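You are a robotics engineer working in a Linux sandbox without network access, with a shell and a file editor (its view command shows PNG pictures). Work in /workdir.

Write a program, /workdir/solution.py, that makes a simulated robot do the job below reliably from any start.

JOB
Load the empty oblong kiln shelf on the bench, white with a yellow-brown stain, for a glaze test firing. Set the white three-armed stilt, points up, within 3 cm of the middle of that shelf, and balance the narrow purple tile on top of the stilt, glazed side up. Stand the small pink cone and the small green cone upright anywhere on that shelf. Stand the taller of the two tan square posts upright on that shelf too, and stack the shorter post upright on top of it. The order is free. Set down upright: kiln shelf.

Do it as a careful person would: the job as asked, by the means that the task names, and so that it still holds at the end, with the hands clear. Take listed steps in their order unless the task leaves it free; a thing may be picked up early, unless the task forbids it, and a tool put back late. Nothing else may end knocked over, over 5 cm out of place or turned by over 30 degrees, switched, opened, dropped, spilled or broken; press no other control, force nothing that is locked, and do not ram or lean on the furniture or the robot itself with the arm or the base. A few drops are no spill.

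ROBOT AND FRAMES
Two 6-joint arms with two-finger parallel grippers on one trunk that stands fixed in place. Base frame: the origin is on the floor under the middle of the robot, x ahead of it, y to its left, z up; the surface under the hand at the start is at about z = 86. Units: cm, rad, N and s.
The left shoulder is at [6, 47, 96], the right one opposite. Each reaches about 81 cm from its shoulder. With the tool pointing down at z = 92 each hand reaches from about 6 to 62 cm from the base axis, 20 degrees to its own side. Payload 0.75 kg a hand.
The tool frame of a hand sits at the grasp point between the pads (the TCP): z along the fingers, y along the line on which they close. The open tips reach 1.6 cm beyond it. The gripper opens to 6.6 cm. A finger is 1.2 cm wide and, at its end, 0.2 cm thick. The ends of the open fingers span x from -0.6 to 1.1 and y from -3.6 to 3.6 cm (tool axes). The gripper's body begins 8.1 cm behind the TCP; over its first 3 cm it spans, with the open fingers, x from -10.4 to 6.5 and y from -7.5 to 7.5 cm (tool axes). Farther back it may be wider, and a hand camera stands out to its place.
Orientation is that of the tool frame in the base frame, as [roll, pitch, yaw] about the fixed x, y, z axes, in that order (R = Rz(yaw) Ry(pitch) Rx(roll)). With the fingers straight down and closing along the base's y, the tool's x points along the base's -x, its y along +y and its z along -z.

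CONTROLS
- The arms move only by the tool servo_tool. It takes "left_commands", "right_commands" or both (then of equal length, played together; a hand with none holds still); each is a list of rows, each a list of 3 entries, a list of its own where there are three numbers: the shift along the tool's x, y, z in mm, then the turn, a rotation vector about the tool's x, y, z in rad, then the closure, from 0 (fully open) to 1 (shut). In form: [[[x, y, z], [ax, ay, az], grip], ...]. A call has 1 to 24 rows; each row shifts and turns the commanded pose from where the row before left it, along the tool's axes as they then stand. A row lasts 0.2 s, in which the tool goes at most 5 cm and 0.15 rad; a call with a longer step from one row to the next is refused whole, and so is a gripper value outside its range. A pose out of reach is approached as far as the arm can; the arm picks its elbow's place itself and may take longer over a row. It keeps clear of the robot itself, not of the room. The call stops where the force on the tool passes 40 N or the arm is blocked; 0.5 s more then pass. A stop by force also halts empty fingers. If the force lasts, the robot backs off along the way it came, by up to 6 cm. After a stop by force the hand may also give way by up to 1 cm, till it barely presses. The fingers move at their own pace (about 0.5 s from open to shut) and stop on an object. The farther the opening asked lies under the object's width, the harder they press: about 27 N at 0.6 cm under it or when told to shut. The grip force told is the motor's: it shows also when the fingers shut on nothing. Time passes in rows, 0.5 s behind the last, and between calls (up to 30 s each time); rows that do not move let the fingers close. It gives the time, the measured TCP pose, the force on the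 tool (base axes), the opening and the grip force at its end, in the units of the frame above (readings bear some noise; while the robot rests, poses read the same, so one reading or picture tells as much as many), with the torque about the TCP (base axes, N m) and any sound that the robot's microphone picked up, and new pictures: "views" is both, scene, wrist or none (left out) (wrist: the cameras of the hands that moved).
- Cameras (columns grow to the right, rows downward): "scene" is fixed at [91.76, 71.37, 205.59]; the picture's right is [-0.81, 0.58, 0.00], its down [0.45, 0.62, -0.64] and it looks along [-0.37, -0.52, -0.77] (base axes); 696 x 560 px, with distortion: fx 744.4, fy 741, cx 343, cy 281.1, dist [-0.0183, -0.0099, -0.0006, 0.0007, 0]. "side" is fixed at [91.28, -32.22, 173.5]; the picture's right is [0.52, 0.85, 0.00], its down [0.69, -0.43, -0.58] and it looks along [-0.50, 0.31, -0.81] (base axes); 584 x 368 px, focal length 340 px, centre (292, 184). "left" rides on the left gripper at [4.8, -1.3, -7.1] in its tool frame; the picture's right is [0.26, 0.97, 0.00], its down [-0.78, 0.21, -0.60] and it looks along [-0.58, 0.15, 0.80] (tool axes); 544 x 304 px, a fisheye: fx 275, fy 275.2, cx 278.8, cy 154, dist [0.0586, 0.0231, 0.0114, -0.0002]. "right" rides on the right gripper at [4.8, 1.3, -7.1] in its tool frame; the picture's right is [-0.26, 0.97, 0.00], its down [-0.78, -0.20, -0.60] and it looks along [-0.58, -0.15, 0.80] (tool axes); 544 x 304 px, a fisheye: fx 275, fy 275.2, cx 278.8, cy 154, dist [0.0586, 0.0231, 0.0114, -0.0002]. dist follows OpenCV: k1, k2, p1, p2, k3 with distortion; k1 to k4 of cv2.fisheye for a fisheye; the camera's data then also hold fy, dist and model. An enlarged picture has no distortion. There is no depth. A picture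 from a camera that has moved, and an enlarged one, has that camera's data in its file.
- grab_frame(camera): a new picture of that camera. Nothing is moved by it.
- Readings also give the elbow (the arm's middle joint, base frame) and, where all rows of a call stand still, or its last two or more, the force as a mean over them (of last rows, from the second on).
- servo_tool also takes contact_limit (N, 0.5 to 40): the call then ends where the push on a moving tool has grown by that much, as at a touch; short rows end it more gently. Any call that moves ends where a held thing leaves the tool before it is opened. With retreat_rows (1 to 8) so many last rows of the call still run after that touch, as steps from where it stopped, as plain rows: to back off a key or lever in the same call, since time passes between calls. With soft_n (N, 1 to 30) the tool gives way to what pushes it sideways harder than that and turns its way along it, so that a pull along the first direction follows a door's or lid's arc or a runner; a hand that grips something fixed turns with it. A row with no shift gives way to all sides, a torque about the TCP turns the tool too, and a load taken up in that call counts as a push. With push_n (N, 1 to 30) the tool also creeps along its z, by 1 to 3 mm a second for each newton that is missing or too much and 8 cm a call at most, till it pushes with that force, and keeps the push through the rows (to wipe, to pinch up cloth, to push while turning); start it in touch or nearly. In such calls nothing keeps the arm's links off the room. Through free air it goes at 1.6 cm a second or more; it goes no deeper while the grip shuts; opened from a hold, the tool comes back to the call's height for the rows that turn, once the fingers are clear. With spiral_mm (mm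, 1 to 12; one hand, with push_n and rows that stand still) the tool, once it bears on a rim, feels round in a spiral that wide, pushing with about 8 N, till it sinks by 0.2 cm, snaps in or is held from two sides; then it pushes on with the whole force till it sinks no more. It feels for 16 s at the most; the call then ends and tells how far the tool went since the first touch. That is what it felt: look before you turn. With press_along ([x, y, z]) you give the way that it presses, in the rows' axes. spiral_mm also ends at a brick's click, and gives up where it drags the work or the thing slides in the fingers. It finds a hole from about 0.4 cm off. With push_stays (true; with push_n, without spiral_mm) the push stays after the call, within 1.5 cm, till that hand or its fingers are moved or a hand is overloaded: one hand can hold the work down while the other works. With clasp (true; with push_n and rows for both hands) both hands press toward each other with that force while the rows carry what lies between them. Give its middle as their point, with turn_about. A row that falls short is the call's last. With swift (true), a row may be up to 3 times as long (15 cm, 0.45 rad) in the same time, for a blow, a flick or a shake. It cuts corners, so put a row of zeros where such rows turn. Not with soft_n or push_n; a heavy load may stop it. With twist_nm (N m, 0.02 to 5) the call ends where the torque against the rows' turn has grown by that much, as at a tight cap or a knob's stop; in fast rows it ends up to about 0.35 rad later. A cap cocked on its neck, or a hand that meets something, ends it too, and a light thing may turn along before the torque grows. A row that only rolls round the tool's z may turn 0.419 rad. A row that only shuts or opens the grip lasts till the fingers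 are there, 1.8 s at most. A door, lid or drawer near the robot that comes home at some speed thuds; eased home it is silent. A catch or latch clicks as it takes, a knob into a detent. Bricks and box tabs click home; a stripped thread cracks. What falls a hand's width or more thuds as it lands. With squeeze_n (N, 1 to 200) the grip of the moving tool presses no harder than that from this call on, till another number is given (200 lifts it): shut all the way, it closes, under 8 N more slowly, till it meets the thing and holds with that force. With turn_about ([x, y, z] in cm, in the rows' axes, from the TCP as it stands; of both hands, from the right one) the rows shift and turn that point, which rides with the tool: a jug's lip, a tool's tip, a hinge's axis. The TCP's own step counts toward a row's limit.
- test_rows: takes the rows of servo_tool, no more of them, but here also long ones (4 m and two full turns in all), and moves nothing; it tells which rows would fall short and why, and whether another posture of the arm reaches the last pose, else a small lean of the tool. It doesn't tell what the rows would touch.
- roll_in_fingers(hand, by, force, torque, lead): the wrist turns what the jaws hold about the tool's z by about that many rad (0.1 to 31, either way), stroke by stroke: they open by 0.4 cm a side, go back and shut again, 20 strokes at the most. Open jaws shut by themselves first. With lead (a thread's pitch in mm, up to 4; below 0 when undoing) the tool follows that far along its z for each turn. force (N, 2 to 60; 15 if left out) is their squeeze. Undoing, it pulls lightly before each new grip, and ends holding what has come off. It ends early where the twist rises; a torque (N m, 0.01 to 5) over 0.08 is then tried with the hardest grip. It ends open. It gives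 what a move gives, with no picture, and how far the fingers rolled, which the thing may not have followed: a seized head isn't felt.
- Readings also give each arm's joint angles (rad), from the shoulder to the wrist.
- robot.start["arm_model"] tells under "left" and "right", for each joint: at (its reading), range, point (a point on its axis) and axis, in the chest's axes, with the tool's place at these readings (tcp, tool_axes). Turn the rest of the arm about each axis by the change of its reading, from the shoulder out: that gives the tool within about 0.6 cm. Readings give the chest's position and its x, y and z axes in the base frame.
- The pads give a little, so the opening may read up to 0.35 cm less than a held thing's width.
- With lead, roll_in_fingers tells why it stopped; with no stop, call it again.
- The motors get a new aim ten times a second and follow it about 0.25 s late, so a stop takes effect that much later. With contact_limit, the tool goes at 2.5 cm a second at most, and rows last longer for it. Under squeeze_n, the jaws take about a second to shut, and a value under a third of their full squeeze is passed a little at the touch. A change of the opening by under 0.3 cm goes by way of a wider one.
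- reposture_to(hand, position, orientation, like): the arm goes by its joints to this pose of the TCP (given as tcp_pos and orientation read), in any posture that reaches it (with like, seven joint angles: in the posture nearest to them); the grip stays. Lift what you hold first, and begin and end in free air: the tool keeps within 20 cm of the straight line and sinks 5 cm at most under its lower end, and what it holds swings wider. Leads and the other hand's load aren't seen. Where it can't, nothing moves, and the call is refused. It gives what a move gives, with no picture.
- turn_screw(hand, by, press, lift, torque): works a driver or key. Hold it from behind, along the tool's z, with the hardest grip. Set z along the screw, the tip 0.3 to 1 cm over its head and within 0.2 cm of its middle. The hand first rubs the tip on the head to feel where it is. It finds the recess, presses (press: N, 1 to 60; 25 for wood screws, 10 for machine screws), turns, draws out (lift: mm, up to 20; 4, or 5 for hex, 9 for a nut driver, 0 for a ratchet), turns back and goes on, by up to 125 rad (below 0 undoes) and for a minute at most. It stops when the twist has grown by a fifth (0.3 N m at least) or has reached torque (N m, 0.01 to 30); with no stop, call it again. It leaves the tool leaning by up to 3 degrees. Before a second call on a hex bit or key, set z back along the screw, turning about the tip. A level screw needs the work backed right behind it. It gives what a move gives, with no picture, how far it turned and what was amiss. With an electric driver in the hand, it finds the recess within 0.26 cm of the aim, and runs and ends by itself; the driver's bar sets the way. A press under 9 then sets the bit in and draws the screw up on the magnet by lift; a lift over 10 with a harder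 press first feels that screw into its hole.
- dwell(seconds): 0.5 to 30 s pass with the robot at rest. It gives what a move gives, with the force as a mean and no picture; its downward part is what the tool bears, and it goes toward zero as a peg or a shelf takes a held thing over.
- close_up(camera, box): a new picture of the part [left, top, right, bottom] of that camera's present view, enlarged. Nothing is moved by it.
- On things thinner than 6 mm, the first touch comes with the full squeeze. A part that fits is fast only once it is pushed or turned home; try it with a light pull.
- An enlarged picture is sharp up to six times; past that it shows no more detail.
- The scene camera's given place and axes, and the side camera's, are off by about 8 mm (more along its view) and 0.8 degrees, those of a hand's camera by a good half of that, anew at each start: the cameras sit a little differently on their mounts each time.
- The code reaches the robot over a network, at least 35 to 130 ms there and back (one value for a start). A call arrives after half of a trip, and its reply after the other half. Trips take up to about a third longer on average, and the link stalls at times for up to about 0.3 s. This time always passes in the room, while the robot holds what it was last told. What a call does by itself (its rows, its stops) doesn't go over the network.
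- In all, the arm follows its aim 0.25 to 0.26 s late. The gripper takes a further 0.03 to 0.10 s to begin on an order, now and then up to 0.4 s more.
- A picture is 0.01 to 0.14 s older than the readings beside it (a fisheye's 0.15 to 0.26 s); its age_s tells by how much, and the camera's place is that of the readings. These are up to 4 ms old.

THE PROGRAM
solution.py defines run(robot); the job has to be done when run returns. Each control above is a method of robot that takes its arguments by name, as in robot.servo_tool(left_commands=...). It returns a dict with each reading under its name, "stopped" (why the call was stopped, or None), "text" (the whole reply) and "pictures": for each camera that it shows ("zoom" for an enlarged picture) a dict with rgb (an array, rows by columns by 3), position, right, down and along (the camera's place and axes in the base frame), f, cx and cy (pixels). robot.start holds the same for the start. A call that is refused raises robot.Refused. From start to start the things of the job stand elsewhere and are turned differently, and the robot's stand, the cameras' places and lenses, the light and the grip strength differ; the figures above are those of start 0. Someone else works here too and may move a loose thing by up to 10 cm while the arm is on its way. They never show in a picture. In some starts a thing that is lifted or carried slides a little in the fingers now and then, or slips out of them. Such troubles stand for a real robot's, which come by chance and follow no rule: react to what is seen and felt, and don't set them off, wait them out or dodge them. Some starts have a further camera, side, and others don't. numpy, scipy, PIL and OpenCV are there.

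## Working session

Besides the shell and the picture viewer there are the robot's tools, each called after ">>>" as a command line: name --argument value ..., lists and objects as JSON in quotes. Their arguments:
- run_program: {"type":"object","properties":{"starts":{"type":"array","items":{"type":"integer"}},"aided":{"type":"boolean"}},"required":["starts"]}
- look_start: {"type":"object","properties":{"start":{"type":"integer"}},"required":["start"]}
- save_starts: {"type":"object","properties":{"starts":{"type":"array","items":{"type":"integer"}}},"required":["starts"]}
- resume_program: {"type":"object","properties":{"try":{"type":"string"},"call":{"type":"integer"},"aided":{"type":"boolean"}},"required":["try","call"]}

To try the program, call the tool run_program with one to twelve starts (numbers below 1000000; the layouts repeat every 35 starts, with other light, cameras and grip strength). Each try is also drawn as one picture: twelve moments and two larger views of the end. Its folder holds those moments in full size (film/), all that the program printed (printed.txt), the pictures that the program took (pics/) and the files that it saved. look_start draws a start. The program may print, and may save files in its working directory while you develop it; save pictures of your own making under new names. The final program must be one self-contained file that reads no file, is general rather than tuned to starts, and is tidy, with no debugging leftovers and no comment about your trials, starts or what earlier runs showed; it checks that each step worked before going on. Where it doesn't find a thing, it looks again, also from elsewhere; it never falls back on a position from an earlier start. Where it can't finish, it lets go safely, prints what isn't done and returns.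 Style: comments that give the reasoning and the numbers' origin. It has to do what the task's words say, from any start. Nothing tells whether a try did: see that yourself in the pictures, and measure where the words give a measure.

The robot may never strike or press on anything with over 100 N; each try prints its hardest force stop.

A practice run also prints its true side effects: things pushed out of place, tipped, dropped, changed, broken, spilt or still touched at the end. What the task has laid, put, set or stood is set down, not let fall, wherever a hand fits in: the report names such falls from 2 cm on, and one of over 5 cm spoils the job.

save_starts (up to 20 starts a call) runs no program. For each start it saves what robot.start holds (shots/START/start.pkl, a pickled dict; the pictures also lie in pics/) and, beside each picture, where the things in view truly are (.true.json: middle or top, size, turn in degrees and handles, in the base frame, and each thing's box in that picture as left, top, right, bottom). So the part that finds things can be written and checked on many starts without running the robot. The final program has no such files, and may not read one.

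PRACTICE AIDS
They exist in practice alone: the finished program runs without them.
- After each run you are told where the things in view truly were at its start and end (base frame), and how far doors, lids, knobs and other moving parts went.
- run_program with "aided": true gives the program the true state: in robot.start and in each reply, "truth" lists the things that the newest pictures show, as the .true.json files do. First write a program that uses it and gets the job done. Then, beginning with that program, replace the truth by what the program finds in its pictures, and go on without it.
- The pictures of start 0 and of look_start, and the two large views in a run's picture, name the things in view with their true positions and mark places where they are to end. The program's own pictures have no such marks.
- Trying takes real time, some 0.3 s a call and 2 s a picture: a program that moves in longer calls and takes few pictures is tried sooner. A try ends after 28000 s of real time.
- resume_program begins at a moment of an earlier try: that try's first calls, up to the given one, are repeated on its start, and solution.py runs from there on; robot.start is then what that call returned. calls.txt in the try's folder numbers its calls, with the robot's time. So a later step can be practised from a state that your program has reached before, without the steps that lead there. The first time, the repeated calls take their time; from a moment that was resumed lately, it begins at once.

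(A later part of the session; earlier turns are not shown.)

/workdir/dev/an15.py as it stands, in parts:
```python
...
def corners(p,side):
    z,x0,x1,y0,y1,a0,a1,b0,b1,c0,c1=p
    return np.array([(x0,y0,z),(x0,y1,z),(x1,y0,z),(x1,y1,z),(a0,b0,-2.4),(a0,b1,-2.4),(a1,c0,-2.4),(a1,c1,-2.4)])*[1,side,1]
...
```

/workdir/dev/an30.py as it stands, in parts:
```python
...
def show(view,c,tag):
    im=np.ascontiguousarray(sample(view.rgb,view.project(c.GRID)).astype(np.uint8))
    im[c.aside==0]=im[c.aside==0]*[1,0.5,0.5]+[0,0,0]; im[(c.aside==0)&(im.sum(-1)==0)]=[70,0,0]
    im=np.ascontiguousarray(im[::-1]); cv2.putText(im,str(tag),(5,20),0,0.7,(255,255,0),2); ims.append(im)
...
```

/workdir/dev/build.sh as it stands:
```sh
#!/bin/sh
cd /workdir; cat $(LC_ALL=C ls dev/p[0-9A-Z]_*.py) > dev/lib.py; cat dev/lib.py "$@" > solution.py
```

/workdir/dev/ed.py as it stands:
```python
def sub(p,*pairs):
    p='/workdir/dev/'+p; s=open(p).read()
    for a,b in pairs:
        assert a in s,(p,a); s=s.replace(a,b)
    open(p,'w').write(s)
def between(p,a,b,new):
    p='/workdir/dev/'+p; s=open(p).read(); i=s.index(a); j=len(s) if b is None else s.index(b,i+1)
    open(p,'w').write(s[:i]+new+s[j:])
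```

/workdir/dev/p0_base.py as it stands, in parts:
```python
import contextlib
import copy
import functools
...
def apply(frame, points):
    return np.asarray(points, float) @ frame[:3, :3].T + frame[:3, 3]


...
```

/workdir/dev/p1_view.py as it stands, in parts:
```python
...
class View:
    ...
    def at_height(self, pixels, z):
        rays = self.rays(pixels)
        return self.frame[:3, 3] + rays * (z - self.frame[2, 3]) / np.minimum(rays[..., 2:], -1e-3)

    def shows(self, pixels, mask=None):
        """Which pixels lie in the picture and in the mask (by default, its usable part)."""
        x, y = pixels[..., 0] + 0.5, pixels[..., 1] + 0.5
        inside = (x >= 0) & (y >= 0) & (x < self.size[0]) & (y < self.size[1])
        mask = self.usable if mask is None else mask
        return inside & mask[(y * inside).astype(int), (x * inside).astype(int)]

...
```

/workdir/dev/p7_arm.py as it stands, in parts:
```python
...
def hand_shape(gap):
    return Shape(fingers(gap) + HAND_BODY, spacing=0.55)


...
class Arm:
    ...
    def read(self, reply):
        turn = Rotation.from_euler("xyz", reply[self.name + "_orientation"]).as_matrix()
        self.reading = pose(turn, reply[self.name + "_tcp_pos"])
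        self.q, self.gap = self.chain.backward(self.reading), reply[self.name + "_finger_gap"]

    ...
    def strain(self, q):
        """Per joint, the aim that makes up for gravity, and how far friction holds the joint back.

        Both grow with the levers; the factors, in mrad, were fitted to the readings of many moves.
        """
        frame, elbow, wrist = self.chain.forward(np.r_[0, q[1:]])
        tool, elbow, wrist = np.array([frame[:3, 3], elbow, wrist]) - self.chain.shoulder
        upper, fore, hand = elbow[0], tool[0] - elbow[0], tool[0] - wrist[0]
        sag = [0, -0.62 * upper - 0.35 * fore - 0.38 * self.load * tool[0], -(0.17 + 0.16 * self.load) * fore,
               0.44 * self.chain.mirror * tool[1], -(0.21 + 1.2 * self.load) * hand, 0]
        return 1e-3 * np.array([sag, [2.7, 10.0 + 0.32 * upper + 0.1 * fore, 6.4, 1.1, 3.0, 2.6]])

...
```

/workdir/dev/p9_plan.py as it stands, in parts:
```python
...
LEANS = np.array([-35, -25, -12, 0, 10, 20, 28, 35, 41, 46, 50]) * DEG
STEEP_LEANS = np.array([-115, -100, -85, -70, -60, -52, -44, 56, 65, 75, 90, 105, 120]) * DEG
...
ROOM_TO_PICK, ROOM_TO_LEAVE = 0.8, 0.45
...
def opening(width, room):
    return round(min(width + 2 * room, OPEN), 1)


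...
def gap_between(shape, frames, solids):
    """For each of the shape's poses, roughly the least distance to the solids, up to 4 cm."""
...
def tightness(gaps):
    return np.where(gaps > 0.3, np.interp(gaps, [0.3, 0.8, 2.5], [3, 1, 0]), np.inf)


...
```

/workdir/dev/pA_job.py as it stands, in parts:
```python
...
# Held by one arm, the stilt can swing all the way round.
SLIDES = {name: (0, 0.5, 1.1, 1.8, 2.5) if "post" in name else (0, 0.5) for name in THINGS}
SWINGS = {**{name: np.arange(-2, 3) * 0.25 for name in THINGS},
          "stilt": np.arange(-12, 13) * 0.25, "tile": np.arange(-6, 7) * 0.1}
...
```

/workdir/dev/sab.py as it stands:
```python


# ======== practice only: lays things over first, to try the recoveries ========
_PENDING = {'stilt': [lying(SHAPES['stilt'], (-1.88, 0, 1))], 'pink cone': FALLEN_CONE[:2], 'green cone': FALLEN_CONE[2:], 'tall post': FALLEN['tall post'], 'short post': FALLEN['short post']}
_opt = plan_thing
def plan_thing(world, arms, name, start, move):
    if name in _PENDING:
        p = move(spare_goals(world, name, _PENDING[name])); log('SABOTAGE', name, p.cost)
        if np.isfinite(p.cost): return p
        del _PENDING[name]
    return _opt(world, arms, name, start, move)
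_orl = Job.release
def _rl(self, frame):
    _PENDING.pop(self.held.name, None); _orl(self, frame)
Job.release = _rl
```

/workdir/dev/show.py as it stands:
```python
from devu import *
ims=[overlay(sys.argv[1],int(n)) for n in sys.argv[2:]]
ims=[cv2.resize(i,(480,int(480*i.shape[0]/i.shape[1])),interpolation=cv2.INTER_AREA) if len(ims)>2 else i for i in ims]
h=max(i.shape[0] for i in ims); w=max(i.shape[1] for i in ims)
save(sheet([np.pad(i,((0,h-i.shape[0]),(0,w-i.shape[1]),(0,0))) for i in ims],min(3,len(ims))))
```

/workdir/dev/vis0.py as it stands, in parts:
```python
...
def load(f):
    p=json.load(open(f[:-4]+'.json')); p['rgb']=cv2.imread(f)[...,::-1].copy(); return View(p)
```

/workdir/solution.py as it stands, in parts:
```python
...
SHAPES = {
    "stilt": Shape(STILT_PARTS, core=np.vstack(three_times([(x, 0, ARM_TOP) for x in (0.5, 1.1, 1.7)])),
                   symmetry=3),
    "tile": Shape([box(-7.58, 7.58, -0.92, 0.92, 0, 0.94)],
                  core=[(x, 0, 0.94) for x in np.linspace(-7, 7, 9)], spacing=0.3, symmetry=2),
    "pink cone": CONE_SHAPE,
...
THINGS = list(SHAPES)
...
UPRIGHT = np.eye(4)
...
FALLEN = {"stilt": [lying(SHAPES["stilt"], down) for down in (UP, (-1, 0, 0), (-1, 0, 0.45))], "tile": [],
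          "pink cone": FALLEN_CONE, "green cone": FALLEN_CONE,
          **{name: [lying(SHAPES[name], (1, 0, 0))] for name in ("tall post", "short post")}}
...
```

```bash
cd /workdir; cat dev/p3_shelf.py dev/p4_map.py dev/p5_find.py dev/p6_chain.py
```

```text
# ---------------------------------------------------------------------------
# Finding the shelf
# ---------------------------------------------------------------------------

def plane_grid(x0, x1, y0, y1, z, step):
    """Points of a level plane; rows run along y and columns along x."""
    x, y = np.meshgrid(np.arange(x0, x1, step), np.arange(y0, y1, step))
    return np.stack([x, y, np.full_like(x, z)], -1)


def tones(rgb):
    """Brightness, redness and yellowness as log ratios, which light and exposure only shift."""
    red, green, blue = np.moveaxis(np.log(rgb + 8), -1, 0)
    return np.stack([(red + green + blue) / 3, red - green, green - blue], -1)


def wood_tone(view):
    """The bench's tone in this picture: the median over the strip in front of the shelves."""
    pixels = view.project(plane_grid(26, 50, -60, 60, BENCH_Z, 0.7))
    values = tones(sample(view.rgb, pixels)[view.shows(pixels)])
    return np.median(values[values[:, 0] > np.percentile(values[:, 0], 75) - 0.7], 0)


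def find_shelf(view):
    """The pose of the oblong white patch that is as large as the shelf's coat, or None."""
    step = 0.5
    grid = plane_grid(25, 105, -75, 75, SHELF_Z, step)
    pixels = view.project(grid)
    tone = tones(sample(view.rgb, pixels)) - wood_tone(view)
    # Against the wood, the coat is brighter by about 0.37, less red by 0.13, less yellow by 0.16.
    known = view.shows(pixels) & (tone[..., 0] > -0.8)
    white = known & (tone[..., 0] > 0.08) & (tone[..., 1] < -0.05) & (tone[..., 2] < -0.06)
    votes = np.where(white, 1, np.where(known, -0.5, 0)).astype(np.float32)
    span = np.arange(-29, 29.1, step)
    offsets = np.stack(np.meshgrid(span, span), -1)
    best = (-np.inf,)
    for yaw in np.arange(0, 180, 3) * DEG:
        outside = (np.abs(offsets @ rot([0, 0, yaw])[:2, :2]) - COAT_HALF).max(-1)
        # White inside and none in a band round it, which rules out the larger cream shelf.
        stencil = np.where(outside < 0, 1, np.where(outside < 2.5, -1.5, 0)).astype(np.float32)
        score = cv2.filter2D(votes, -1, stencil, borderType=cv2.BORDER_CONSTANT)
        at = np.unravel_index(score.argmax(), score.shape)
        best = max(best, (score[at] / (stencil > 0).sum(), *grid[at][:2], yaw))
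    return flat_pose(best[1], best[2], BENCH_Z, best[3]) if best[0] > 0.45 else None


def fit_shelf(view, frame, others=(), level=False):
    """Fits the coat's border. Gives the shelf's pose and the share of the border that fits.

    With `level`, the camera's height and tilt are set too: the oblong's known size fixes them far
    better than the 0.8 cm and 0.8 degrees to which they are given.
    """
    shape, given, scale = SHAPES["shelf"], view.frame, view.pixels_per_cm(frame[:3, 3])
    spread = [5, 5, 0.2] + ([1.2, 0.02, 0.02] if level else [1e-5] * 3)

    def poses(x):
        # The camera turns about the shelf, so that levelling leaves the shelf where it is.
        pivot = pose(np.eye(3), frame[:3, 3])
        return (nudged(frame, np.array([x[0], x[1], 0, 0, 0, x[2]])),
                nudged(pivot, np.array([0, 0, x[3], x[4], x[5], 0])) @ inverse(pivot) @ given)

    x = np.zeros(6)
    for reach in (2.0, 1.0, 0.4, 0.25):
        matches = edge_matches(view, shape, poses(x)[0], max(reach * scale, 3), others, whiteness=True)
        found = strong(matches, 0.04)
        if len(found[0]) < 20:
            view.frame = given
            return frame, 0.0
        x, _ = robust_fit(lambda p: edge_misses(view, found, *poses(p)), x, spread,
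                          max(0.15 * reach * scale, 0.4))
        view.frame = poses(x)[1]
    close = np.abs(edge_misses(view, found, poses(x)[0])) < max(0.15 * scale, 1.0)
    return poses(x)[0], close.sum() / len(matches[0])


# ---------------------------------------------------------------------------
# Where a hand's camera truly is: its picture is matched with a map of the bench's scratches and
# the shelf's stains, drawn from the scene camera
# ---------------------------------------------------------------------------

MAP_STEP = 0.1      # cm a cell: about the width of a scratch


def relief(view, points, usable):
    """The fine markings at the points of a plane, evened in contrast, and where they are known."""
    pixels = view.project(points)
    known = view.shows(pixels, usable) & ((points - view.frame[:3, 3]) @ view.frame[:3, 2] > 2)
    # Scratches and stains stand out most in blue.
    level = np.log(0.3 * view.rgb[..., 1] + 0.7 * view.rgb[..., 2] + 15)
    cell = np.linalg.norm(np.gradient(pixels, axis=0), axis=-1)
    values = np.where(cell > 1.7, sample(blur(level, 1.0), pixels), sample(level, pixels))
    weight = known.astype(np.float32)

    def mean(image, sigma):
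        return blur(image * weight, sigma) / (blur(weight, sigma) + 1e-4)

    fine = mean(values, 0.8) - mean(values, 4.0)
    return fine / np.sqrt(mean(fine ** 2, 8.0) + 0.006 ** 2) * weight, known


class PlaneMap:
    """The markings of one level surface, in that surface's own frame."""

    def __init__(self, view, frame, extent, z, usable):
        self.points = plane_grid(*extent, z, MAP_STEP).astype(np.float32)
        self.marks, self.known = relief(view, apply(frame, self.points), usable)

    def matches(self, view, frame, usable, reach, half=16):
        """Patches that the view and the map share, sought within `reach` cm.

        Gives their places in the base frame, their pixels, and for each two weighted directions in
        the plane: a patch with one straight scratch tells nothing along it.
        """
        eye = apply(inverse(frame), view.frame[:3, 3])
        height = eye[2] - self.points[0, 0, 2]
        # Beyond three and a half times the camera's height the plane is seen too flat.
        limit = min(3.5 * height, 42)
        rough = self.points[::10, ::10]
        near = view.shows(view.project(apply(frame, rough)), usable) & self.known[::10, ::10]
        near &= np.linalg.norm(rough - eye, axis=-1) < limit
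        if near.sum() < 8:
            return []
        rows, columns = np.nonzero(near)
        top, left = max(10 * rows.min() - 10, 0), max(10 * columns.min() - 10, 0)
        points = self.points[top:10 * rows.max() + 10, left:10 * columns.max() + 10]
        marks, known = relief(view, apply(frame, points), usable)
        known &= np.linalg.norm(points - eye, axis=-1) < limit
        share = cv2.blur(known.astype(np.float32), (2 * half + 1,) * 2, borderType=cv2.BORDER_CONSTANT)
        margin = int(reach / MAP_STEP) + 1
        padded = np.pad(self.marks, margin)
        stride = int(np.clip(np.sqrt(known.sum() / 220), 0.6 * half, 2 * half))
        found = []
        for row in range(half, marks.shape[0] - half, stride):
            for column in range(half, marks.shape[1] - half, stride):
                if share[row, column] < 0.8:
                    continue
                patch = marks[row - half:row + half + 1, column - half:column + half + 1]
                r, c, size = top + row - half, left + column - half, 2 * (half + margin) + 1
                window = padded[r:r + size, c:c + size]
                if patch.std() < 0.5 or window.std() < 0.3:
                    continue
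                score = cv2.matchTemplate(window, patch, cv2.TM_CCOEFF_NORMED)
                _, peak, _, (x, y) = cv2.minMaxLoc(score)
                if peak < 0.45 or not (0 < x < 2 * margin and 0 < y < 2 * margin):
                    continue
                s = score[y - 1:y + 2, x - 1:x + 2]
                cross = (s[0, 2] + s[2, 0] - s[0, 0] - s[2, 2]) / 4
                bend = np.array([[2 * peak - s[1, 0] - s[1, 2], cross], [cross, 2 * peak - s[0, 1] - s[2, 1]]])
                fine = np.linalg.solve(bend + 0.01 * np.eye(2), [s[1, 2] - s[1, 0], s[2, 1] - s[0, 1]]) / 2
                sharpness, axes = np.linalg.eigh(bend)
                place = points[row, column] + np.r_[np.array([x, y]) - margin + fine.clip(-1, 1), 0] * MAP_STEP
                found.append((apply(frame, place), view.project(apply(frame, points[row, column])),
                              np.sqrt((sharpness / 0.15).clip(0.02, 1))[:, None] * axes.T @ frame[:2, :2].T))
        return found


def bare_wood(view):
    """Pixels whose surroundings have the wood's tone; other things' tops lie off its plane."""
    small = cv2.resize(view.rgb, None, fx=0.25, fy=0.25, interpolation=cv2.INTER_AREA)
    light, red, yellow = np.moveaxis(tones(cv2.medianBlur(small, 5)) - wood_tone(view), -1, 0)
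    # The wood's grain and shadows change redness and yellowness in step. The cream shelf is less red.
    tint = red - 0.6 * yellow
    wood = (light > -0.7) & (light < 0.3) & (tint + red > -0.075) & (tint > -0.06) & (tint < 0.12)
    return cv2.resize(grow(wood, -1).astype(np.uint8), tuple(view.size), interpolation=cv2.INTER_NEAREST) > 0


class Clutter:
    """All else on the bench, as one solid: it may lie wherever a patch 5 cm wide is not seen to be clear.

    One camera can't tell its height; 3.3 cm covers the other shelf with its tiles, and a sponge.
    """
    GRID = plane_grid(20, 100, -80, 80, BENCH_Z + 1, 0.5)
    middle, radius, skin = np.zeros(3), np.inf, np.zeros((1, 3))

    def __init__(self, clear):
        self.aside = 0.5 * cv2.distanceTransform(grow(grow(clear, 5), -5).astype(np.uint8), cv2.DIST_L2, 5)

    def distance(self, points):
        cells = np.round((points - self.GRID[0, 0])[..., 1::-1] / 0.5).astype(int)
        cells = cells.clip(0, np.array(self.aside.shape) - 1)
        return np.maximum(self.aside[cells[..., 0], cells[..., 1]], points[..., 2] - BENCH_Z - 3.3)


def patch_misses(view, found, camera):
    """How far, in cm on their plane, the patches' pixels point beside their places."""
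    places, pixels, weights = found
    rays = np.c_[(pixels - view.centre) / view.focal, np.ones(len(pixels))] @ camera[:3, :3].T
    hits = camera[:3, 3] + rays * (places[:, 2:] - camera[2, 3]) / np.minimum(rays[:, 2:], -0.02)
    return np.einsum("nij,nj->ni", weights, (hits - places)[:, :2])


def consensus(view, found, spread):
    """The camera step that most patches agree on, by trying the steps that random triples ask for."""
    base = patch_misses(view, found, view.frame)
    slopes = np.stack([(patch_misses(view, found, nudged(view.frame, 1e-3 * e)) - base) / 1e-3
                       for e in np.eye(6)], -1)
    picks = np.random.default_rng(0).integers(len(base), size=(600, 3))
    a, b = slopes[picks].reshape(-1, 6, 6) / 0.1, base[picks].reshape(-1, 6, 1) / 0.1
    steps = -np.linalg.solve(a.transpose(0, 2, 1) @ a + np.diag(spread ** -2.0), a.transpose(0, 2, 1) @ b)[..., 0]
    misses = np.linalg.norm(base + np.einsum("nij,kj->kni", slopes, steps), axis=-1)
    best = (np.exp(-(misses / 0.25) ** 2).sum(1) - 0.3 * ((steps / spread) ** 2).sum(1)).argmax()
    return steps[best], misses[best] < 0.35


def locate_camera(view, surfaces, shelf, others, spread):
    """Moves the view's frame to where the maps and the shelf's border put it.

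    `surfaces` lists (map, frame, usable pixels). Gives the covariance of the result, or None with
    the frame unchanged if too few patches agree.
    """
    given, spread = view.frame, np.asarray(spread, float)
    height = max(given[2, 3] - BENCH_Z, 8)
    first = min(2 * (spread[0] + 1.5 * height * spread[3]), 5.0)
    for reach in ([first] if first > 1 else []) + [1.0, 0.4]:
        found = [match for plane, frame, usable in surfaces
                 for match in plane.matches(view, frame, usable(view), reach)]
        if len(found) < 6:
            view.frame = given
            return None
        found = tuple(np.array(part) for part in zip(*found))
        if reach > 0.5:
            step, agree = consensus(view, found, spread if reach > 1 else spread / 2)
            view.frame = nudged(view.frame, step)
            found = tuple(part[agree] for part in found)
        border = strong(edge_matches(view, SHAPES["shelf"], shelf, {1.0: 10, 0.4: 4}.get(reach, 0), others,
                                     whiteness=True), 0.12) if reach <= 1 else None

        def residuals(x):
            camera = nudged(given, x)
            misses = patch_misses(view, found, camera).ravel() / 0.04
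            return misses if border is None else np.r_[misses, edge_misses(view, border, shelf, camera) / 0.8]

        x, covariance = robust_fit(residuals, difference(view.frame, given), spread, 1.0 if reach < 0.5 else 2.5)
        view.frame = nudged(given, x)
    close = np.linalg.norm(patch_misses(view, found, view.frame), axis=1) < 0.1
    if close.sum() < 8 or close.mean() < 0.5:
        view.frame = given
        return None
    return covariance


# ---------------------------------------------------------------------------
# Finding the small things: by colour first, then by their outlines
# ---------------------------------------------------------------------------

def ramp(values, low, high):
    return np.clip((values - low) / (high - low), 0, 1)


def likeness(view, name, points):
    """From 0 to 1, how well the picture has that thing's colour at the points; NaN where unseen.

    In redness and yellowness against the wood, white is (-0.12, -0.16), purple (0.05, -0.55), pink
    (0, -0.12) to (0.3, 0) in shade, green (-0.22, 0) and tan (-0.05, 0.2) to (0.2, 0.55) in shade.
    """
    pixels = view.project(points)
    flat = np.resize(pixels, (pixels.size // 2000 + 1, 1000, 2))
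    rgb = sample(view.smooth, flat).reshape(-1, 3)[:pixels.size // 2].reshape(points.shape)
    _, red, yellow = np.moveaxis(tones(rgb) - view.wood, -1, 0)
    if name == "stilt":
        like = ramp(-red - yellow, 0.05, 0.16) * ramp(-np.abs(red - yellow), -0.18, -0.1)
    elif name == "tile":
        like = ramp(-yellow, 0.2, 0.33)
    elif name == "pink cone":
        like = ramp(red - yellow, 0.04, 0.1) * ramp(yellow, -0.35, -0.25) * ramp(red, -0.1, -0.05)
    elif name == "green cone":
        like = ramp(0.7 * yellow - red, 0.06, 0.13) * ramp(-red, 0.03, 0.1)
    else:
        like = ramp(yellow - red, 0.09, 0.18) * ramp(yellow, 0.06, 0.12)
    ahead = (points - view.frame[:3, 3]) @ view.frame[:3, 2] > 2
    return np.where(view.shows(pixels) & ahead, like, np.nan)


def edge_field(view, points, radius):
    """Round the points, the strength of edges in eight directions, at 5 pixels a cm and spread by one."""
    scale, pixels = view.pixels_per_cm(points.mean(0)), view.project(points)
    zoom = min(5 / scale, 1.0)
    low = np.clip(pixels.min(0) - 1.4 * radius * scale, 0, view.size - 24).astype(int)
    high = np.clip(pixels.max(0) + 1.4 * radius * scale, low + 24, view.size).astype(int)
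    crop = view.rgb[low[1]:high[1], low[0]:high[0]]
    small = cv2.resize(crop, tuple(np.ceil((high - low) * zoom).astype(int) + 1), interpolation=cv2.INTER_AREA)
    level = np.log(blur(small, 0.6) + 25)
    mean = level.mean(-1, keepdims=True)
    down, right = np.gradient(np.concatenate([mean, 1.7 * (level - mean)], -1), axis=(0, 1))
    xx, xy, yy = (right * right).sum(-1), (right * down).sum(-1), (down * down).sum(-1)
    field = []
    for angle in np.arange(8, dtype=np.float32) * np.pi / 8:
        across = xx * np.cos(angle) ** 2 + xy * np.sin(2 * angle) + yy * np.sin(angle) ** 2
        strength = (np.sqrt(across.clip(0)) - 1.5 * np.sqrt((xx + yy - across).clip(0))).clip(0)
        field.append(cv2.dilate(strength / (strength + 0.03), np.ones((3, 3))))
    return np.array(field), low, np.array(small.shape[1::-1]) / (high - low)


def guesses(view, name, rest, places, count):
    """The likeliest poses of a thing that lies as `rest` has it at one of the places."""
    shape = SHAPES[name]
    core = apply(rest, shape.core)
    axis = np.outer(np.percentile(core[:, 2], [10, 50, 90]), UP)
    places = places[np.nan_to_num(likeness(view, name, places[:, None] + axis)).max(1) > 0.5]
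    if not len(places):
        return []
    # Seen from afar, the same edges show over a wide block of places.
    size = 0.2 * np.linalg.norm(places - view.frame[:3, 3], axis=1).min()
    blocks = np.unique(np.c_[places[:, :2] // size, places[:, 2]], axis=0, return_inverse=True)[1].ravel()
    period = 2 * np.pi / (shape.symmetry if abs(rest[2, 2]) > 0.9 else 1)
    yaws = np.linspace(0, period, int(period * max(np.linalg.norm(core[:, :2], axis=1).max(), 1.8) / 0.5), False)
    found = []
    for block in range(blocks.max() + 1):
        spots = places[blocks == block]
        middle = spots.mean(0)
        field, low, zoom = edge_field(view, spots + apply(rest, shape.middle), shape.radius)
        for yaw in yaws:
            frame = flat_pose(*middle, yaw) @ rest
            seen = np.nonzero(shape.visible(apply(inverse(frame), view.frame[:3, 3])))[0]
            seen = seen[::len(seen) // 45 + 1]
            points = apply(frame, shape.points[seen])
            along = view.project(points + 0.05 * shape.tangents[seen] @ frame[:3, :3].T) - view.project(points)
            bins = np.round(np.arctan2(along[:, 0], -along[:, 1]) * 8 / np.pi).astype(int) % 8
            pixels = view.project(points + (spots - middle)[:, None])
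            cells = ((pixels - low + 0.5) * zoom).astype(int).clip(0, np.array(field.shape[:0:-1]) - 1)
            edges = np.where(view.shows(pixels), field[bins, cells[..., 1], cells[..., 0]], 0.3).mean(1)
            colour = likeness(view, name, apply(frame, shape.core) + (spots - middle)[:, None])
            score = edges * (0.3 + np.nan_to_num(colour, nan=0.3).mean(1))
            found += [(score[i], yaw, *spots[i]) for i in np.argsort(-score)[:3]]
    best = []
    for _, yaw, *place in sorted(found, reverse=True):
        frame = flat_pose(*place, yaw) @ rest
        if all(np.linalg.norm(frame[:3, 3] - other[:3, 3]) > 1.5
               or abs(wrap(yaw - yaw_of(other @ inverse(rest)), period)) > 0.5 for other in best):
            best.append(frame)
            if len(best) == count:
                break
    return best


Fit = namedtuple("Fit", "frame quality share")      # how well it fits, and how much is in view: 0 to 1
# How far a fit may shift along and turn about each axis.
ON_A_SURFACE = [1.0, 1.0, 1e-4, 1e-5, 1e-5, 0.3]
ANYHOW = [1.0, 1.0, 0.6, 0.15, 0.15, 0.3]
# Poses that a fit can mistake for the right one: a cone turned on the spot, the tile slid along itself.
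MISTAKES = {name: [flat_pose(0, 0, 0, k * np.pi / 2) for k in (1, 2, 3)] * ("cone" in name) for name in THINGS}
MISTAKES["tile"] = [flat_pose(x, 0, 0, 0) for x in np.arange(-10.45, 10.5, 1.1)]


def fit_edges(views, name, frame, freedom, axes, reaches=(0.6, 0.3, 0.15)):
    """Fits the thing's edges, within the freedom about those axes, to views given with what may hide it."""
    shape, local, x = SHAPES[name], inverse(axes) @ frame, np.zeros(6)

    def placed(step):
        return axes @ nudged(np.eye(4), step) @ local

    for reach in reaches:
        found = []
        for view, others in views:
            pixels = reach * view.pixels_per_cm(apply(frame, shape.middle))
            matches = strong(edge_matches(view, shape, placed(x), max(pixels, 2), others), 0.035)
            found.append((view, matches, np.sqrt(np.minimum(matches[3] / 0.15, 1)) / max(0.2 * pixels, 0.5)))
        if sum(len(weight) for _, _, weight in found) < 10:
            break
        x, _ = robust_fit(lambda step: np.concatenate([weight * edge_misses(view, matches, placed(step))
                                                       for view, matches, weight in found]), x, freedom, 1.0, 4)
    return placed(x)


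def judge(view, name, frame, others):
    """How well the view bears out the thing's edges and colour in that pose."""
    shape, eye = SHAPES[name], view.frame[:3, 3]
    scale = view.pixels_per_cm(apply(frame, shape.middle))
    matches = edge_matches(view, shape, frame, max(0.2 * scale, 3), others)
    share = len(matches[0]) / max(shape.visible(apply(inverse(frame), eye)).sum(), 1)
    core = apply(frame, shape.core)
    colour = likeness(view, name, core)[~hidden_by(others, eye, core)]
    if len(matches[0]) < 10 or np.isnan(colour).all():
        return Fit(frame, 0.0, 0.0)
    near = ramp(-np.abs(edge_misses(view, matches, frame)) / max(0.07 * scale, 0.8), -2, -1)
    support = (near * ramp(matches[3], 0.02, 0.08)).mean()
    # In the hand's shade the stilt's white takes on the bench's colour; so near, its outline is proof enough.
    tint = max(ramp(np.nanmean(colour), 0.1, 0.5), 0.9 * (name == "stilt" and scale > 15))
    return Fit(frame, float(support * tint), float(share))


def fit_thing(view, name, frame, others, freedom=ON_A_SURFACE, reaches=(0.6, 0.3, 0.15)):
    axes = pose(np.eye(3), frame[:3, 3])
    return judge(view, name, fit_edges([(view, others)], name, frame, freedom, axes, reaches), others)


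def better(fit, rivals, by):
    """The best of the rivals if it beats the fit by that much, and not by going out of view; else the fit."""
    return max([fit] + [rival for rival in rivals if rival.quality > fit.quality + by and rival.share > 0.8 * fit.share],
               key=lambda each: each.quality)


def best_fit(view, name, frame, others):
    """Fits a thing that rests about there. Where that leaves a doubt, other explanations are tried."""
    fit = fit_thing(view, name, frame, others)
    if 0.3 < fit.quality < 0.95 and view.pixels_per_cm(frame[:3, 3]) > 10:
        fit = better(fit, [fit_thing(view, name, fit.frame @ change, others)
                           for change in MISTAKES[name] if frame[2, 2] > 0.9], 0.03)
    # Only a camera near by can tell that a thing is propped on something.
    if 0.15 < fit.quality < 0.85 and np.linalg.norm((frame - view.frame)[:3, 3]) < 45:
        fit = better(fit, [fit_thing(view, name, fit.frame, others, ANYHOW, reaches=(0.9, 0.6, 0.3, 0.15))], 0.15)
    return fit
# ---------------------------------------------------------------------------
# An arm's geometry. Joint order: waist, shoulder, elbow, forearm roll, wrist pitch, tool roll.
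# ---------------------------------------------------------------------------

JOINTS = [0, 1, 3, 4, 5, 6]     # the readings list a seventh joint, which is fixed
TOOL_IN_LINK = np.array([[0.0, 0, 1], [0, 1, 0], [-1, 0, 0]])


def turns(axis, angles):
    """Rotation matrices about one coordinate axis for an array of angles."""
    angles = np.asarray(angles, float)
    i, j = (axis + 1) % 3, (axis + 2) % 3
    result = np.zeros(angles.shape + (3, 3))
    result[..., axis, axis] = 1
    result[..., i, i] = result[..., j, j] = np.cos(angles)
    result[..., j, i], result[..., i, j] = np.sin(angles), -np.sin(angles)
    return result


def tool_turn(heading, lean):
    """Fingers down, tipped by `lean` toward the heading; the camera is on the side behind."""
    return turns(2, heading) @ turns(1, np.pi / 2 - np.asarray(lean)) @ TOOL_IN_LINK


def poses(turn, place):
    """Like pose, for arrays."""
    result = np.zeros(np.broadcast_shapes(turn.shape[:-2], np.shape(place)[:-1]) + (4, 4))
    result[..., :3, :3], result[..., :3, 3], result[..., 3, 3] = turn, place, 1
    return result


class Chain:
    """Closed-form kinematics of the arm as its motors see it; works on arrays of postures."""

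    def __init__(self, model, chest):
        at, points = np.array(model["at"])[JOINTS], np.array(model["point"])[JOINTS]
        self.limits = np.array(model["range"])[JOINTS]
        self.mirror = np.sign(model["axis"][0][2])
        self.shoulder = points[1] + [0, 0, chest[2]]
        links = np.array([points[2] - points[1], points[4] - points[2], model["tcp"] - points[4]])
        self.lengths = np.linalg.norm(links, axis=1)
        flat = links @ turns(2, self.mirror * at[0])
        self.zero = np.arctan2(-flat[:2, 2], flat[:2, 0]) - [at[1], at[1] + at[2]]

    def forward(self, q):
        """The tool's pose, the elbow and the wrist."""
        q = np.moveaxis(np.asarray(q, float), -1, 0)
        waist = turns(2, self.mirror * q[0])
        upper, fore = waist @ turns(1, self.zero[0] + q[1]), waist @ turns(1, self.zero[1] + q[1] + q[2])
        hand = fore @ turns(0, self.mirror * q[3]) @ turns(1, q[4]) @ turns(0, self.mirror * q[5])
        elbow = self.shoulder + self.lengths[0] * upper[..., 0]
        wrist = elbow + self.lengths[1] * fore[..., 0]
        return poses(hand @ TOOL_IN_LINK, wrist + self.lengths[2] * hand[..., 0]), elbow, wrist

    def backward(self, tool):
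        """The posture with the elbow up and the wrist bent down; out of reach, the arm is straight."""
        hand = tool[..., :3, :3] @ TOOL_IN_LINK.T
        x, y, z = np.moveaxis(tool[..., :3, 3] - self.lengths[2] * hand[..., 0] - self.shoulder, -1, 0)
        a, b = self.lengths[:2]
        azimuth = np.arctan2(y, x)
        bend = np.arccos(np.clip((x * x + y * y + z * z - a * a - b * b) / (2 * a * b), -1, 1))
        upper = np.arctan2(-z, np.hypot(x, y)) - np.arctan2(b * np.sin(bend), a + b * np.cos(bend))
        m = np.swapaxes(turns(2, azimuth) @ turns(1, upper + bend), -1, -2) @ hand
        return np.stack([self.mirror * azimuth, upper - self.zero[0], bend + self.zero[0] - self.zero[1],
                         self.mirror * np.arctan2(m[..., 1, 0], -m[..., 2, 0]),
                         np.arccos(m[..., 0, 0].clip(-1, 1)),
                         self.mirror * np.arctan2(m[..., 0, 1], m[..., 0, 2])], -1)
```

```bash
cd /workdir; awk 'length>120{print FILENAME": "FNR": "length": "$0}' dev/p[0-9A]_*.py; python -m pyflakes dev/lib.py 2>&1 | head; for f in dev/p[0-9A]_*.py; do echo -n "$f "; tail -c 3 $f | xxd -p; done
```

```text
dev/p5_find.py: 148: 121:     return max([fit] + [rival for rival in rivals if rival.quality > fit.quality + by and rival.share > 0.8 * fit.share],
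dev/p9_plan.py: 35: 132:         holds = [(0, 0, max(shape.height / 2, shape.height - 4), k * np.pi / 2, 2 * shape.corners[:, 0].max(), 0) for k in range(4)]
dev/p9_plan.py: 37: 125:     for (x, y, z, heading, width, cost), lean in itertools.product(holds, [*LEANS, *STEEP_LEANS] if FALLEN[name] else LEANS):
dev/p9_plan.py: 190: 124:         nearest = np.minimum(nearest, np.linalg.norm(points[:, None, :2] - apply(frame, shape.skin)[:, :2], axis=-1).min(1))
dev/p9_plan.py: 221: 122:     fit = tightness(gap_between(hand_shape(opening(widths[0], ROOM_TO_LEAVE)), (seats[:, None] @ tools).reshape(-1, 4, 4),
python3.13: No module named pyflakes
dev/p0_base.py dev/p1_view.py dev/p2_shapes.py dev/p3_shelf.py dev/p4_map.py dev/p5_find.py dev/p6_chain.py dev/p7_arm.py dev/p8_world.py dev/p9_plan.py dev/pA_job.py bash: xxd: command not found
bash: xxd: command not found
bash: xxd: command not found
bash: xxd: command not found
bash: xxd: command not found
bash: xxd: command not found
bash: xxd: command not found
bash: xxd: command not found
bash: xxd: command not found
bash: xxd: command not found
bash: xxd: command not found
```

```bash
cd /workdir/dev; cat > e61.py <<'EOF'
from ed import *
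sub('p0_base.py', ("import contextlib\n", '''"""Loads the white kiln shelf: the stilt with the tile on it, two cones, and a stack of two posts.

The scene camera finds the shelf and the things, by colour and then by fitting their outlines, and
draws a map of the bench's markings. Matched with that map, each picture from a hand tells where the
hand truly is, which its motors' readings miss by centimetres.

The job then goes step by step: survey the bench, plan a grasp and a way for the next thing that is
not in its place, pick it up, and put it down. The hands look before every touch. Whatever does not
go as planned raises Trouble, and the next step starts from what the cameras then show.
"""

import contextlib
'''))
sub('p5_find.py', ('''    return max([fit] + [rival for rival in rivals if rival.quality > fit.quality + by and rival.share > 0.8 * fit.share],
               key=lambda each: each.quality)
''', '''    rivals = [rival for rival in rivals if rival.quality > fit.quality + by and rival.share > 0.8 * fit.share]
    return max(rivals, key=lambda rival: rival.quality, default=fit)
'''))
sub('p9_plan.py',
 ('''        shape = SHAPES[name]
        holds = [(0, 0, max(shape.height / 2, shape.height - 4), k * np.pi / 2, 2 * shape.corners[:, 0].max(), 0) for k in range(4)]
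    tools, widths, costs = [], [], []
    for (x, y, z, heading, width, cost), lean in itertools.product(holds, [*LEANS, *STEEP_LEANS] if FALLEN[name] else LEANS):
''', '''        half, _, height = SHAPES[name].corners.max(0)
        holds = [(0, 0, max(height / 2, height - 4), k * np.pi / 2, 2 * half, 0) for k in range(4)]
    tools, widths, costs, leans = [], [], [], [*LEANS, *STEEP_LEANS] if FALLEN[name] else LEANS
    for (x, y, z, heading, width, cost), lean in itertools.product(holds, leans):
'''),
 ('''        nearest = np.minimum(nearest, np.linalg.norm(points[:, None, :2] - apply(frame, shape.skin)[:, :2], axis=-1).min(1))
''', '''        offsets = points[:, None, :2] - apply(frame, shape.skin)[:, :2]
        nearest = np.minimum(nearest, np.linalg.norm(offsets, axis=-1).min(1))
'''),
 ('''    fit = tightness(gap_between(hand_shape(opening(widths[0], ROOM_TO_LEAVE)), (seats[:, None] @ tools).reshape(-1, 4, 4),
                                [(SHAPES[name], UPRIGHT)])).reshape(len(seats), -1)
''', '''    hand, seated = hand_shape(opening(widths[0], ROOM_TO_LEAVE)), (seats[:, None] @ tools).reshape(-1, 4, 4)
    fit = tightness(gap_between(hand, seated, [(SHAPES[name], UPRIGHT)])).reshape(len(seats), -1)
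'''))
sub('p7_arm.py', ("the factors, in mrad, were fitted to the readings of many moves.", "the factors, in mrad, are a least-squares fit of aim less reading."))
sub('pA_job.py', ('''SLIDES = {name: (0, 0.5, 1.1, 1.8, 2.5) if "post" in name else (0, 0.5) for name in THINGS}
''', '''SLIDES = {**{name: (0, 0.5) for name in THINGS},
          "tall post": np.linspace(0, 4, 7), "short post": np.linspace(0, 2.5, 5)}
'''))
import glob
for f in sorted(glob.glob('/workdir/dev/p[0-9A]_*.py')):
    s=open(f).read().rstrip('\n')+'\n'
    open(f,'w').write(s if 'pA_' in f else s+'\n\n')
EOF
python e61.py; cd ..; sh dev/build.sh; python - <<'EOF'
import ast,re
s=open('/workdir/solution.py').read(); t=ast.parse(s)
print(len(s.split('\n')), max(map(len,s.split('\n'))), 'triple blank' if '\n\n\n\n' in s else '')
# unused names
names=[n.name for n in ast.walk(t) if isinstance(n,(ast.FunctionDef,ast.ClassDef))]+[x.id for n in t.body if isinstance(n,ast.Assign) for tt in n.targets for x in ast.walk(tt) if isinstance(x,ast.Name)]
for n in set(names):
    if len(re.findall(r'\b%s\b'%n,s))<2: print('unused',n)
attrs=set(re.findall(r'self\.(\w+)',s))
for a in attrs:
    if len(re.findall(r'\.%s\b'%a,s))<2: print('attr once',a)
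EOF
cd dev; OMP_NUM_THREADS=1 timeout 200 python an22.py B 28
```

```text
2256 119 
unused at_height
attr once line
attr once sharp_scene
attr once follow_shelf
attr once hunt
attr once next_plan
attr once carry
attr once refit_held
attr once reroute
attr once foot_first
attr once pick
28 st r 2 L28 h4 [21:4.5,8:5.7,12:4.5]|ti r 4 L20 h4 [13:4.5,15:6.9,8:6.5]|pi r 1 L10 [16:4.5,12:4.5]|gr r 3 L20 h4 [6:4.5,13:5.7,3:5.7,5:4.5]|ta l 4 L46 [14:4.5,12:4.5]|sh r 5 L46 h4 [25:15.9,7:15.5] T19 12s
```

```bash
cd /workdir/dev; python - <<'EOF'
from ed import *
between('p1_view.py', "    def at_height(self", "    def shows(self", "")
between('p1_view.py', "        if self.lens is not None:", "        return xy * self.focal", '''        if self.dist is not None:
            # Far outside the picture the polynomial would fold back into it.
            k1, k2, p1, p2, k3 = self.dist
            x, y, r2 = xy[..., :1], xy[..., 1:], np.minimum((xy ** 2).sum(-1, keepdims=True), 1.5)
            xy = xy * (1 + k1 * r2 + k2 * r2 ** 2 + k3 * r2 ** 3) + np.concatenate(
                [2 * p1 * x * y + p2 * (r2 + 2 * x * x), p1 * (r2 + 2 * y * y) + 2 * p2 * x * y], -1)
''')
EOF
python - <<'EOF'
import pickle,glob,collections
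c=collections.Counter()
for f in glob.glob('/workdir/shots/*/start.pkl'):
    d=pickle.load(open(f,'rb'))
    for k,p in d['pictures'].items(): c[(k,p.get('model'),None if p.get('dist') is None else len(p['dist']),p['rgb'].shape)]+=1
for k,v in sorted(c.items(),key=str): print(k,v)
EOF
cd ..; python - <<'EOF'
import pickle,glob,collections
c=collections.Counter()
for f in glob.glob('/workdir/runs/023_start2*/v00[1-9].pkl'):
    d=pickle.load(open(f,'rb')); c[(d['tag'],d['lens'],None if d['dist'] is None else len(d['dist']))]+=1
print(c)
EOF
grep -l "slipped out" runs/0*/log.txt | tr '\n' ' '; grep -n "lens" dev/p*.py dev/dbg.py dev/show.py dev/devu.py
```

```text
('left', 'fisheye', 4, (304, 544, 3)) 35
('right', 'fisheye', 4, (304, 544, 3)) 35
('scene', 'radial', 5, (560, 696, 3)) 35
('side', None, None, (368, 584, 3)) 35
Counter({('look', None, None): 68, ('scene', 'radial', 5): 9, ('scene', None, None): 4})
runs/012_start105/log.txt runs/015_start1555/log.txt runs/018_start1888/log.txt runs/018_start1925/log.txt runs/021_start1148/log.txt runs/021_start1222/log.txt dev/p1_view.py:22:    """A picture with its lens and with the pose that we believe its camera had."""
dev/p1_view.py:31:        self.lens, self.dist = picture.get("model"), picture.get("dist")
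dev/dbg.py:39:    d = dict(rgb=cv2.imencode('.png', view.rgb.clip(0, 255).astype(np.uint8))[1], usable=np.packbits(view.usable), frame=view.frame, focal=view.focal, centre=view.centre, lens=view.lens, dist=view.dist, wood=view.wood,
dev/devu.py:36:    for k in ('frame','focal','centre','lens','dist','wood'): setattr(v,k,d[k])
```

```bash
cd /workdir/dev; cp ../keep2/p1_view.py p1_view.py; python - <<'EOF'
from ed import *
between('p1_view.py', "    def at_height(self", "    def shows(self", "")
s=open('p1_view.py').read().rstrip('\n')+'\n\n\n'; open('p1_view.py','w').write(s)
EOF
cd ..; sh dev/build.sh dev/dbg.py dev/sab.py; cp dev/p*.py keep/; for r in 012_start105 015_start1555 018_start1925; do echo == $r; grep -B6 -A3 "slipped out" runs/$r/log.txt | cut -c1-170; done
```

```text
== 012_start105
 195.6   look left v020 c94 was off [ 0.01 -0.01 -0.  ] [ 0.03  0.   -0.02] deg sd 0.02 
 195.6    check tile True q0.97 s1.00 [ 0.02 -0.01 -0.  ] [-0.   -0.   -0.13] 
 203.6   move left [30.01  1.68 86.43] first [-0.02 -0.18  0.05] miss [-0.09 -0.09  0.04] 0.2 deg calls 5 lead [-1. -1.  0.  1. -1. -2.]
 205.0   gap 0 -> 1.81 c100
 207.4   CALL 101 servo_tool stopped in row 7 (left hand): the held thing left the tool; the commanded pose is now the measured one | stopped in row 7 (left hand): the he
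 207.4 TROUBLE stopped in row 7 (left hand): the held thing left the tool; the commanded pose is now the measured one c101
 208.5 TROUBLE the tile has slipped out c102
 209.9   gap 1.6 -> 1.62 c103
 213.2   move left [29.15  3.03 95.3 ] first [-0.06  0.16 -0.94] miss [-0.06  0.16 -0.94] 1.3 deg calls 1 lead [-0. -0.  0.  0. -0. -0.]
 214.0   sync left c105 [ -0. -20.  -7.  -2.  -2.   0.]
== 015_start1555
 268.2   look left v025 c125 was off [-0.    0.02 -0.  ] [ 0.01 -0.01  0.11] deg sd 0.02 
 268.2    in hand q0.96 s0.37 u0.76 [-0.06 -0.09  0.17] [ 0.06 -0.23 -1.12] gap 1.83 (32.66 1.08 88.17 y10 t0.9)
 268.2  replan tile 3.8 0s left False -> (68.58 5.13 89.37 y-14) lean 46 at [-4.97  0.13  0.57] c125
 272.5       TRUTH tile [32.9  0.  86.5] y10.0 t0 foot 86.0
 272.5   CALL 126 servo_tool stopped in row 10 (left hand): the held thing left the tool; the commanded pose is now the measured one | stopped in row 10 (left hand): the 
 272.5 TROUBLE stopped in row 10 (left hand): the held thing left the tool; the commanded pose is now the measured one c126
 273.7 TROUBLE the tile has slipped out c127
 275.0   gap 1.6 -> 1.59 c128
 282.1   move left [34.33 -3.87 94.77] first [ 0.07 -0.03 -2.39] miss [-0.05  0.01 -1.14] 1.2 deg calls 4 lead [-2. 15.  1.  9. -5. -5.]
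 282.9   sync left c133 [ -0. -23.  -9.  -6.  -1.   1.]
== 018_start1925
 338.1   look right v031 c155 was off [-0.    0.01 -0.02] [-0.04  0.03 -0.07] deg sd 0.01 
 338.1    in hand q0.98 s0.59 u0.99 [-0.  0.  0.] [0. 0. 0.] gap 2.5 (29.24 -22.31 88.05 y-26)
 338.1  replan green cone 4.8 0s right False -> (56.63 -3.47 88.20 y30) lean 41 at [-0.03 -0.08  0.43] c155
 343.0       TRUTH green cone [ 42.9 -13.9  87.1] y-60.0 t0 foot 86.0
 343.0   CALL 156 servo_tool stopped in row 15 (right hand): the held thing left the tool; the commanded pose is now the measured one | stopped in row 15 (right hand): th
 343.0 TROUBLE stopped in row 15 (right hand): the held thing left the tool; the commanded pose is now the measured one c156
 344.2 TROUBLE the green cone has slipped out c157
 345.6       TRUTH green cone [ 43.  -14.3  87.1] y-61.0 t0 foot 86.0
 345.6   gap 1.62 -> 1.58 c158
 350.3   move right [ 40.77 -12.8   95.4 ] first [ 0.13  0.04 -1.08] miss [ 0.14 -0.04 -0.82] 0.8 deg calls 2 lead [-3.  9. -4. 12. -2. -4.]
```

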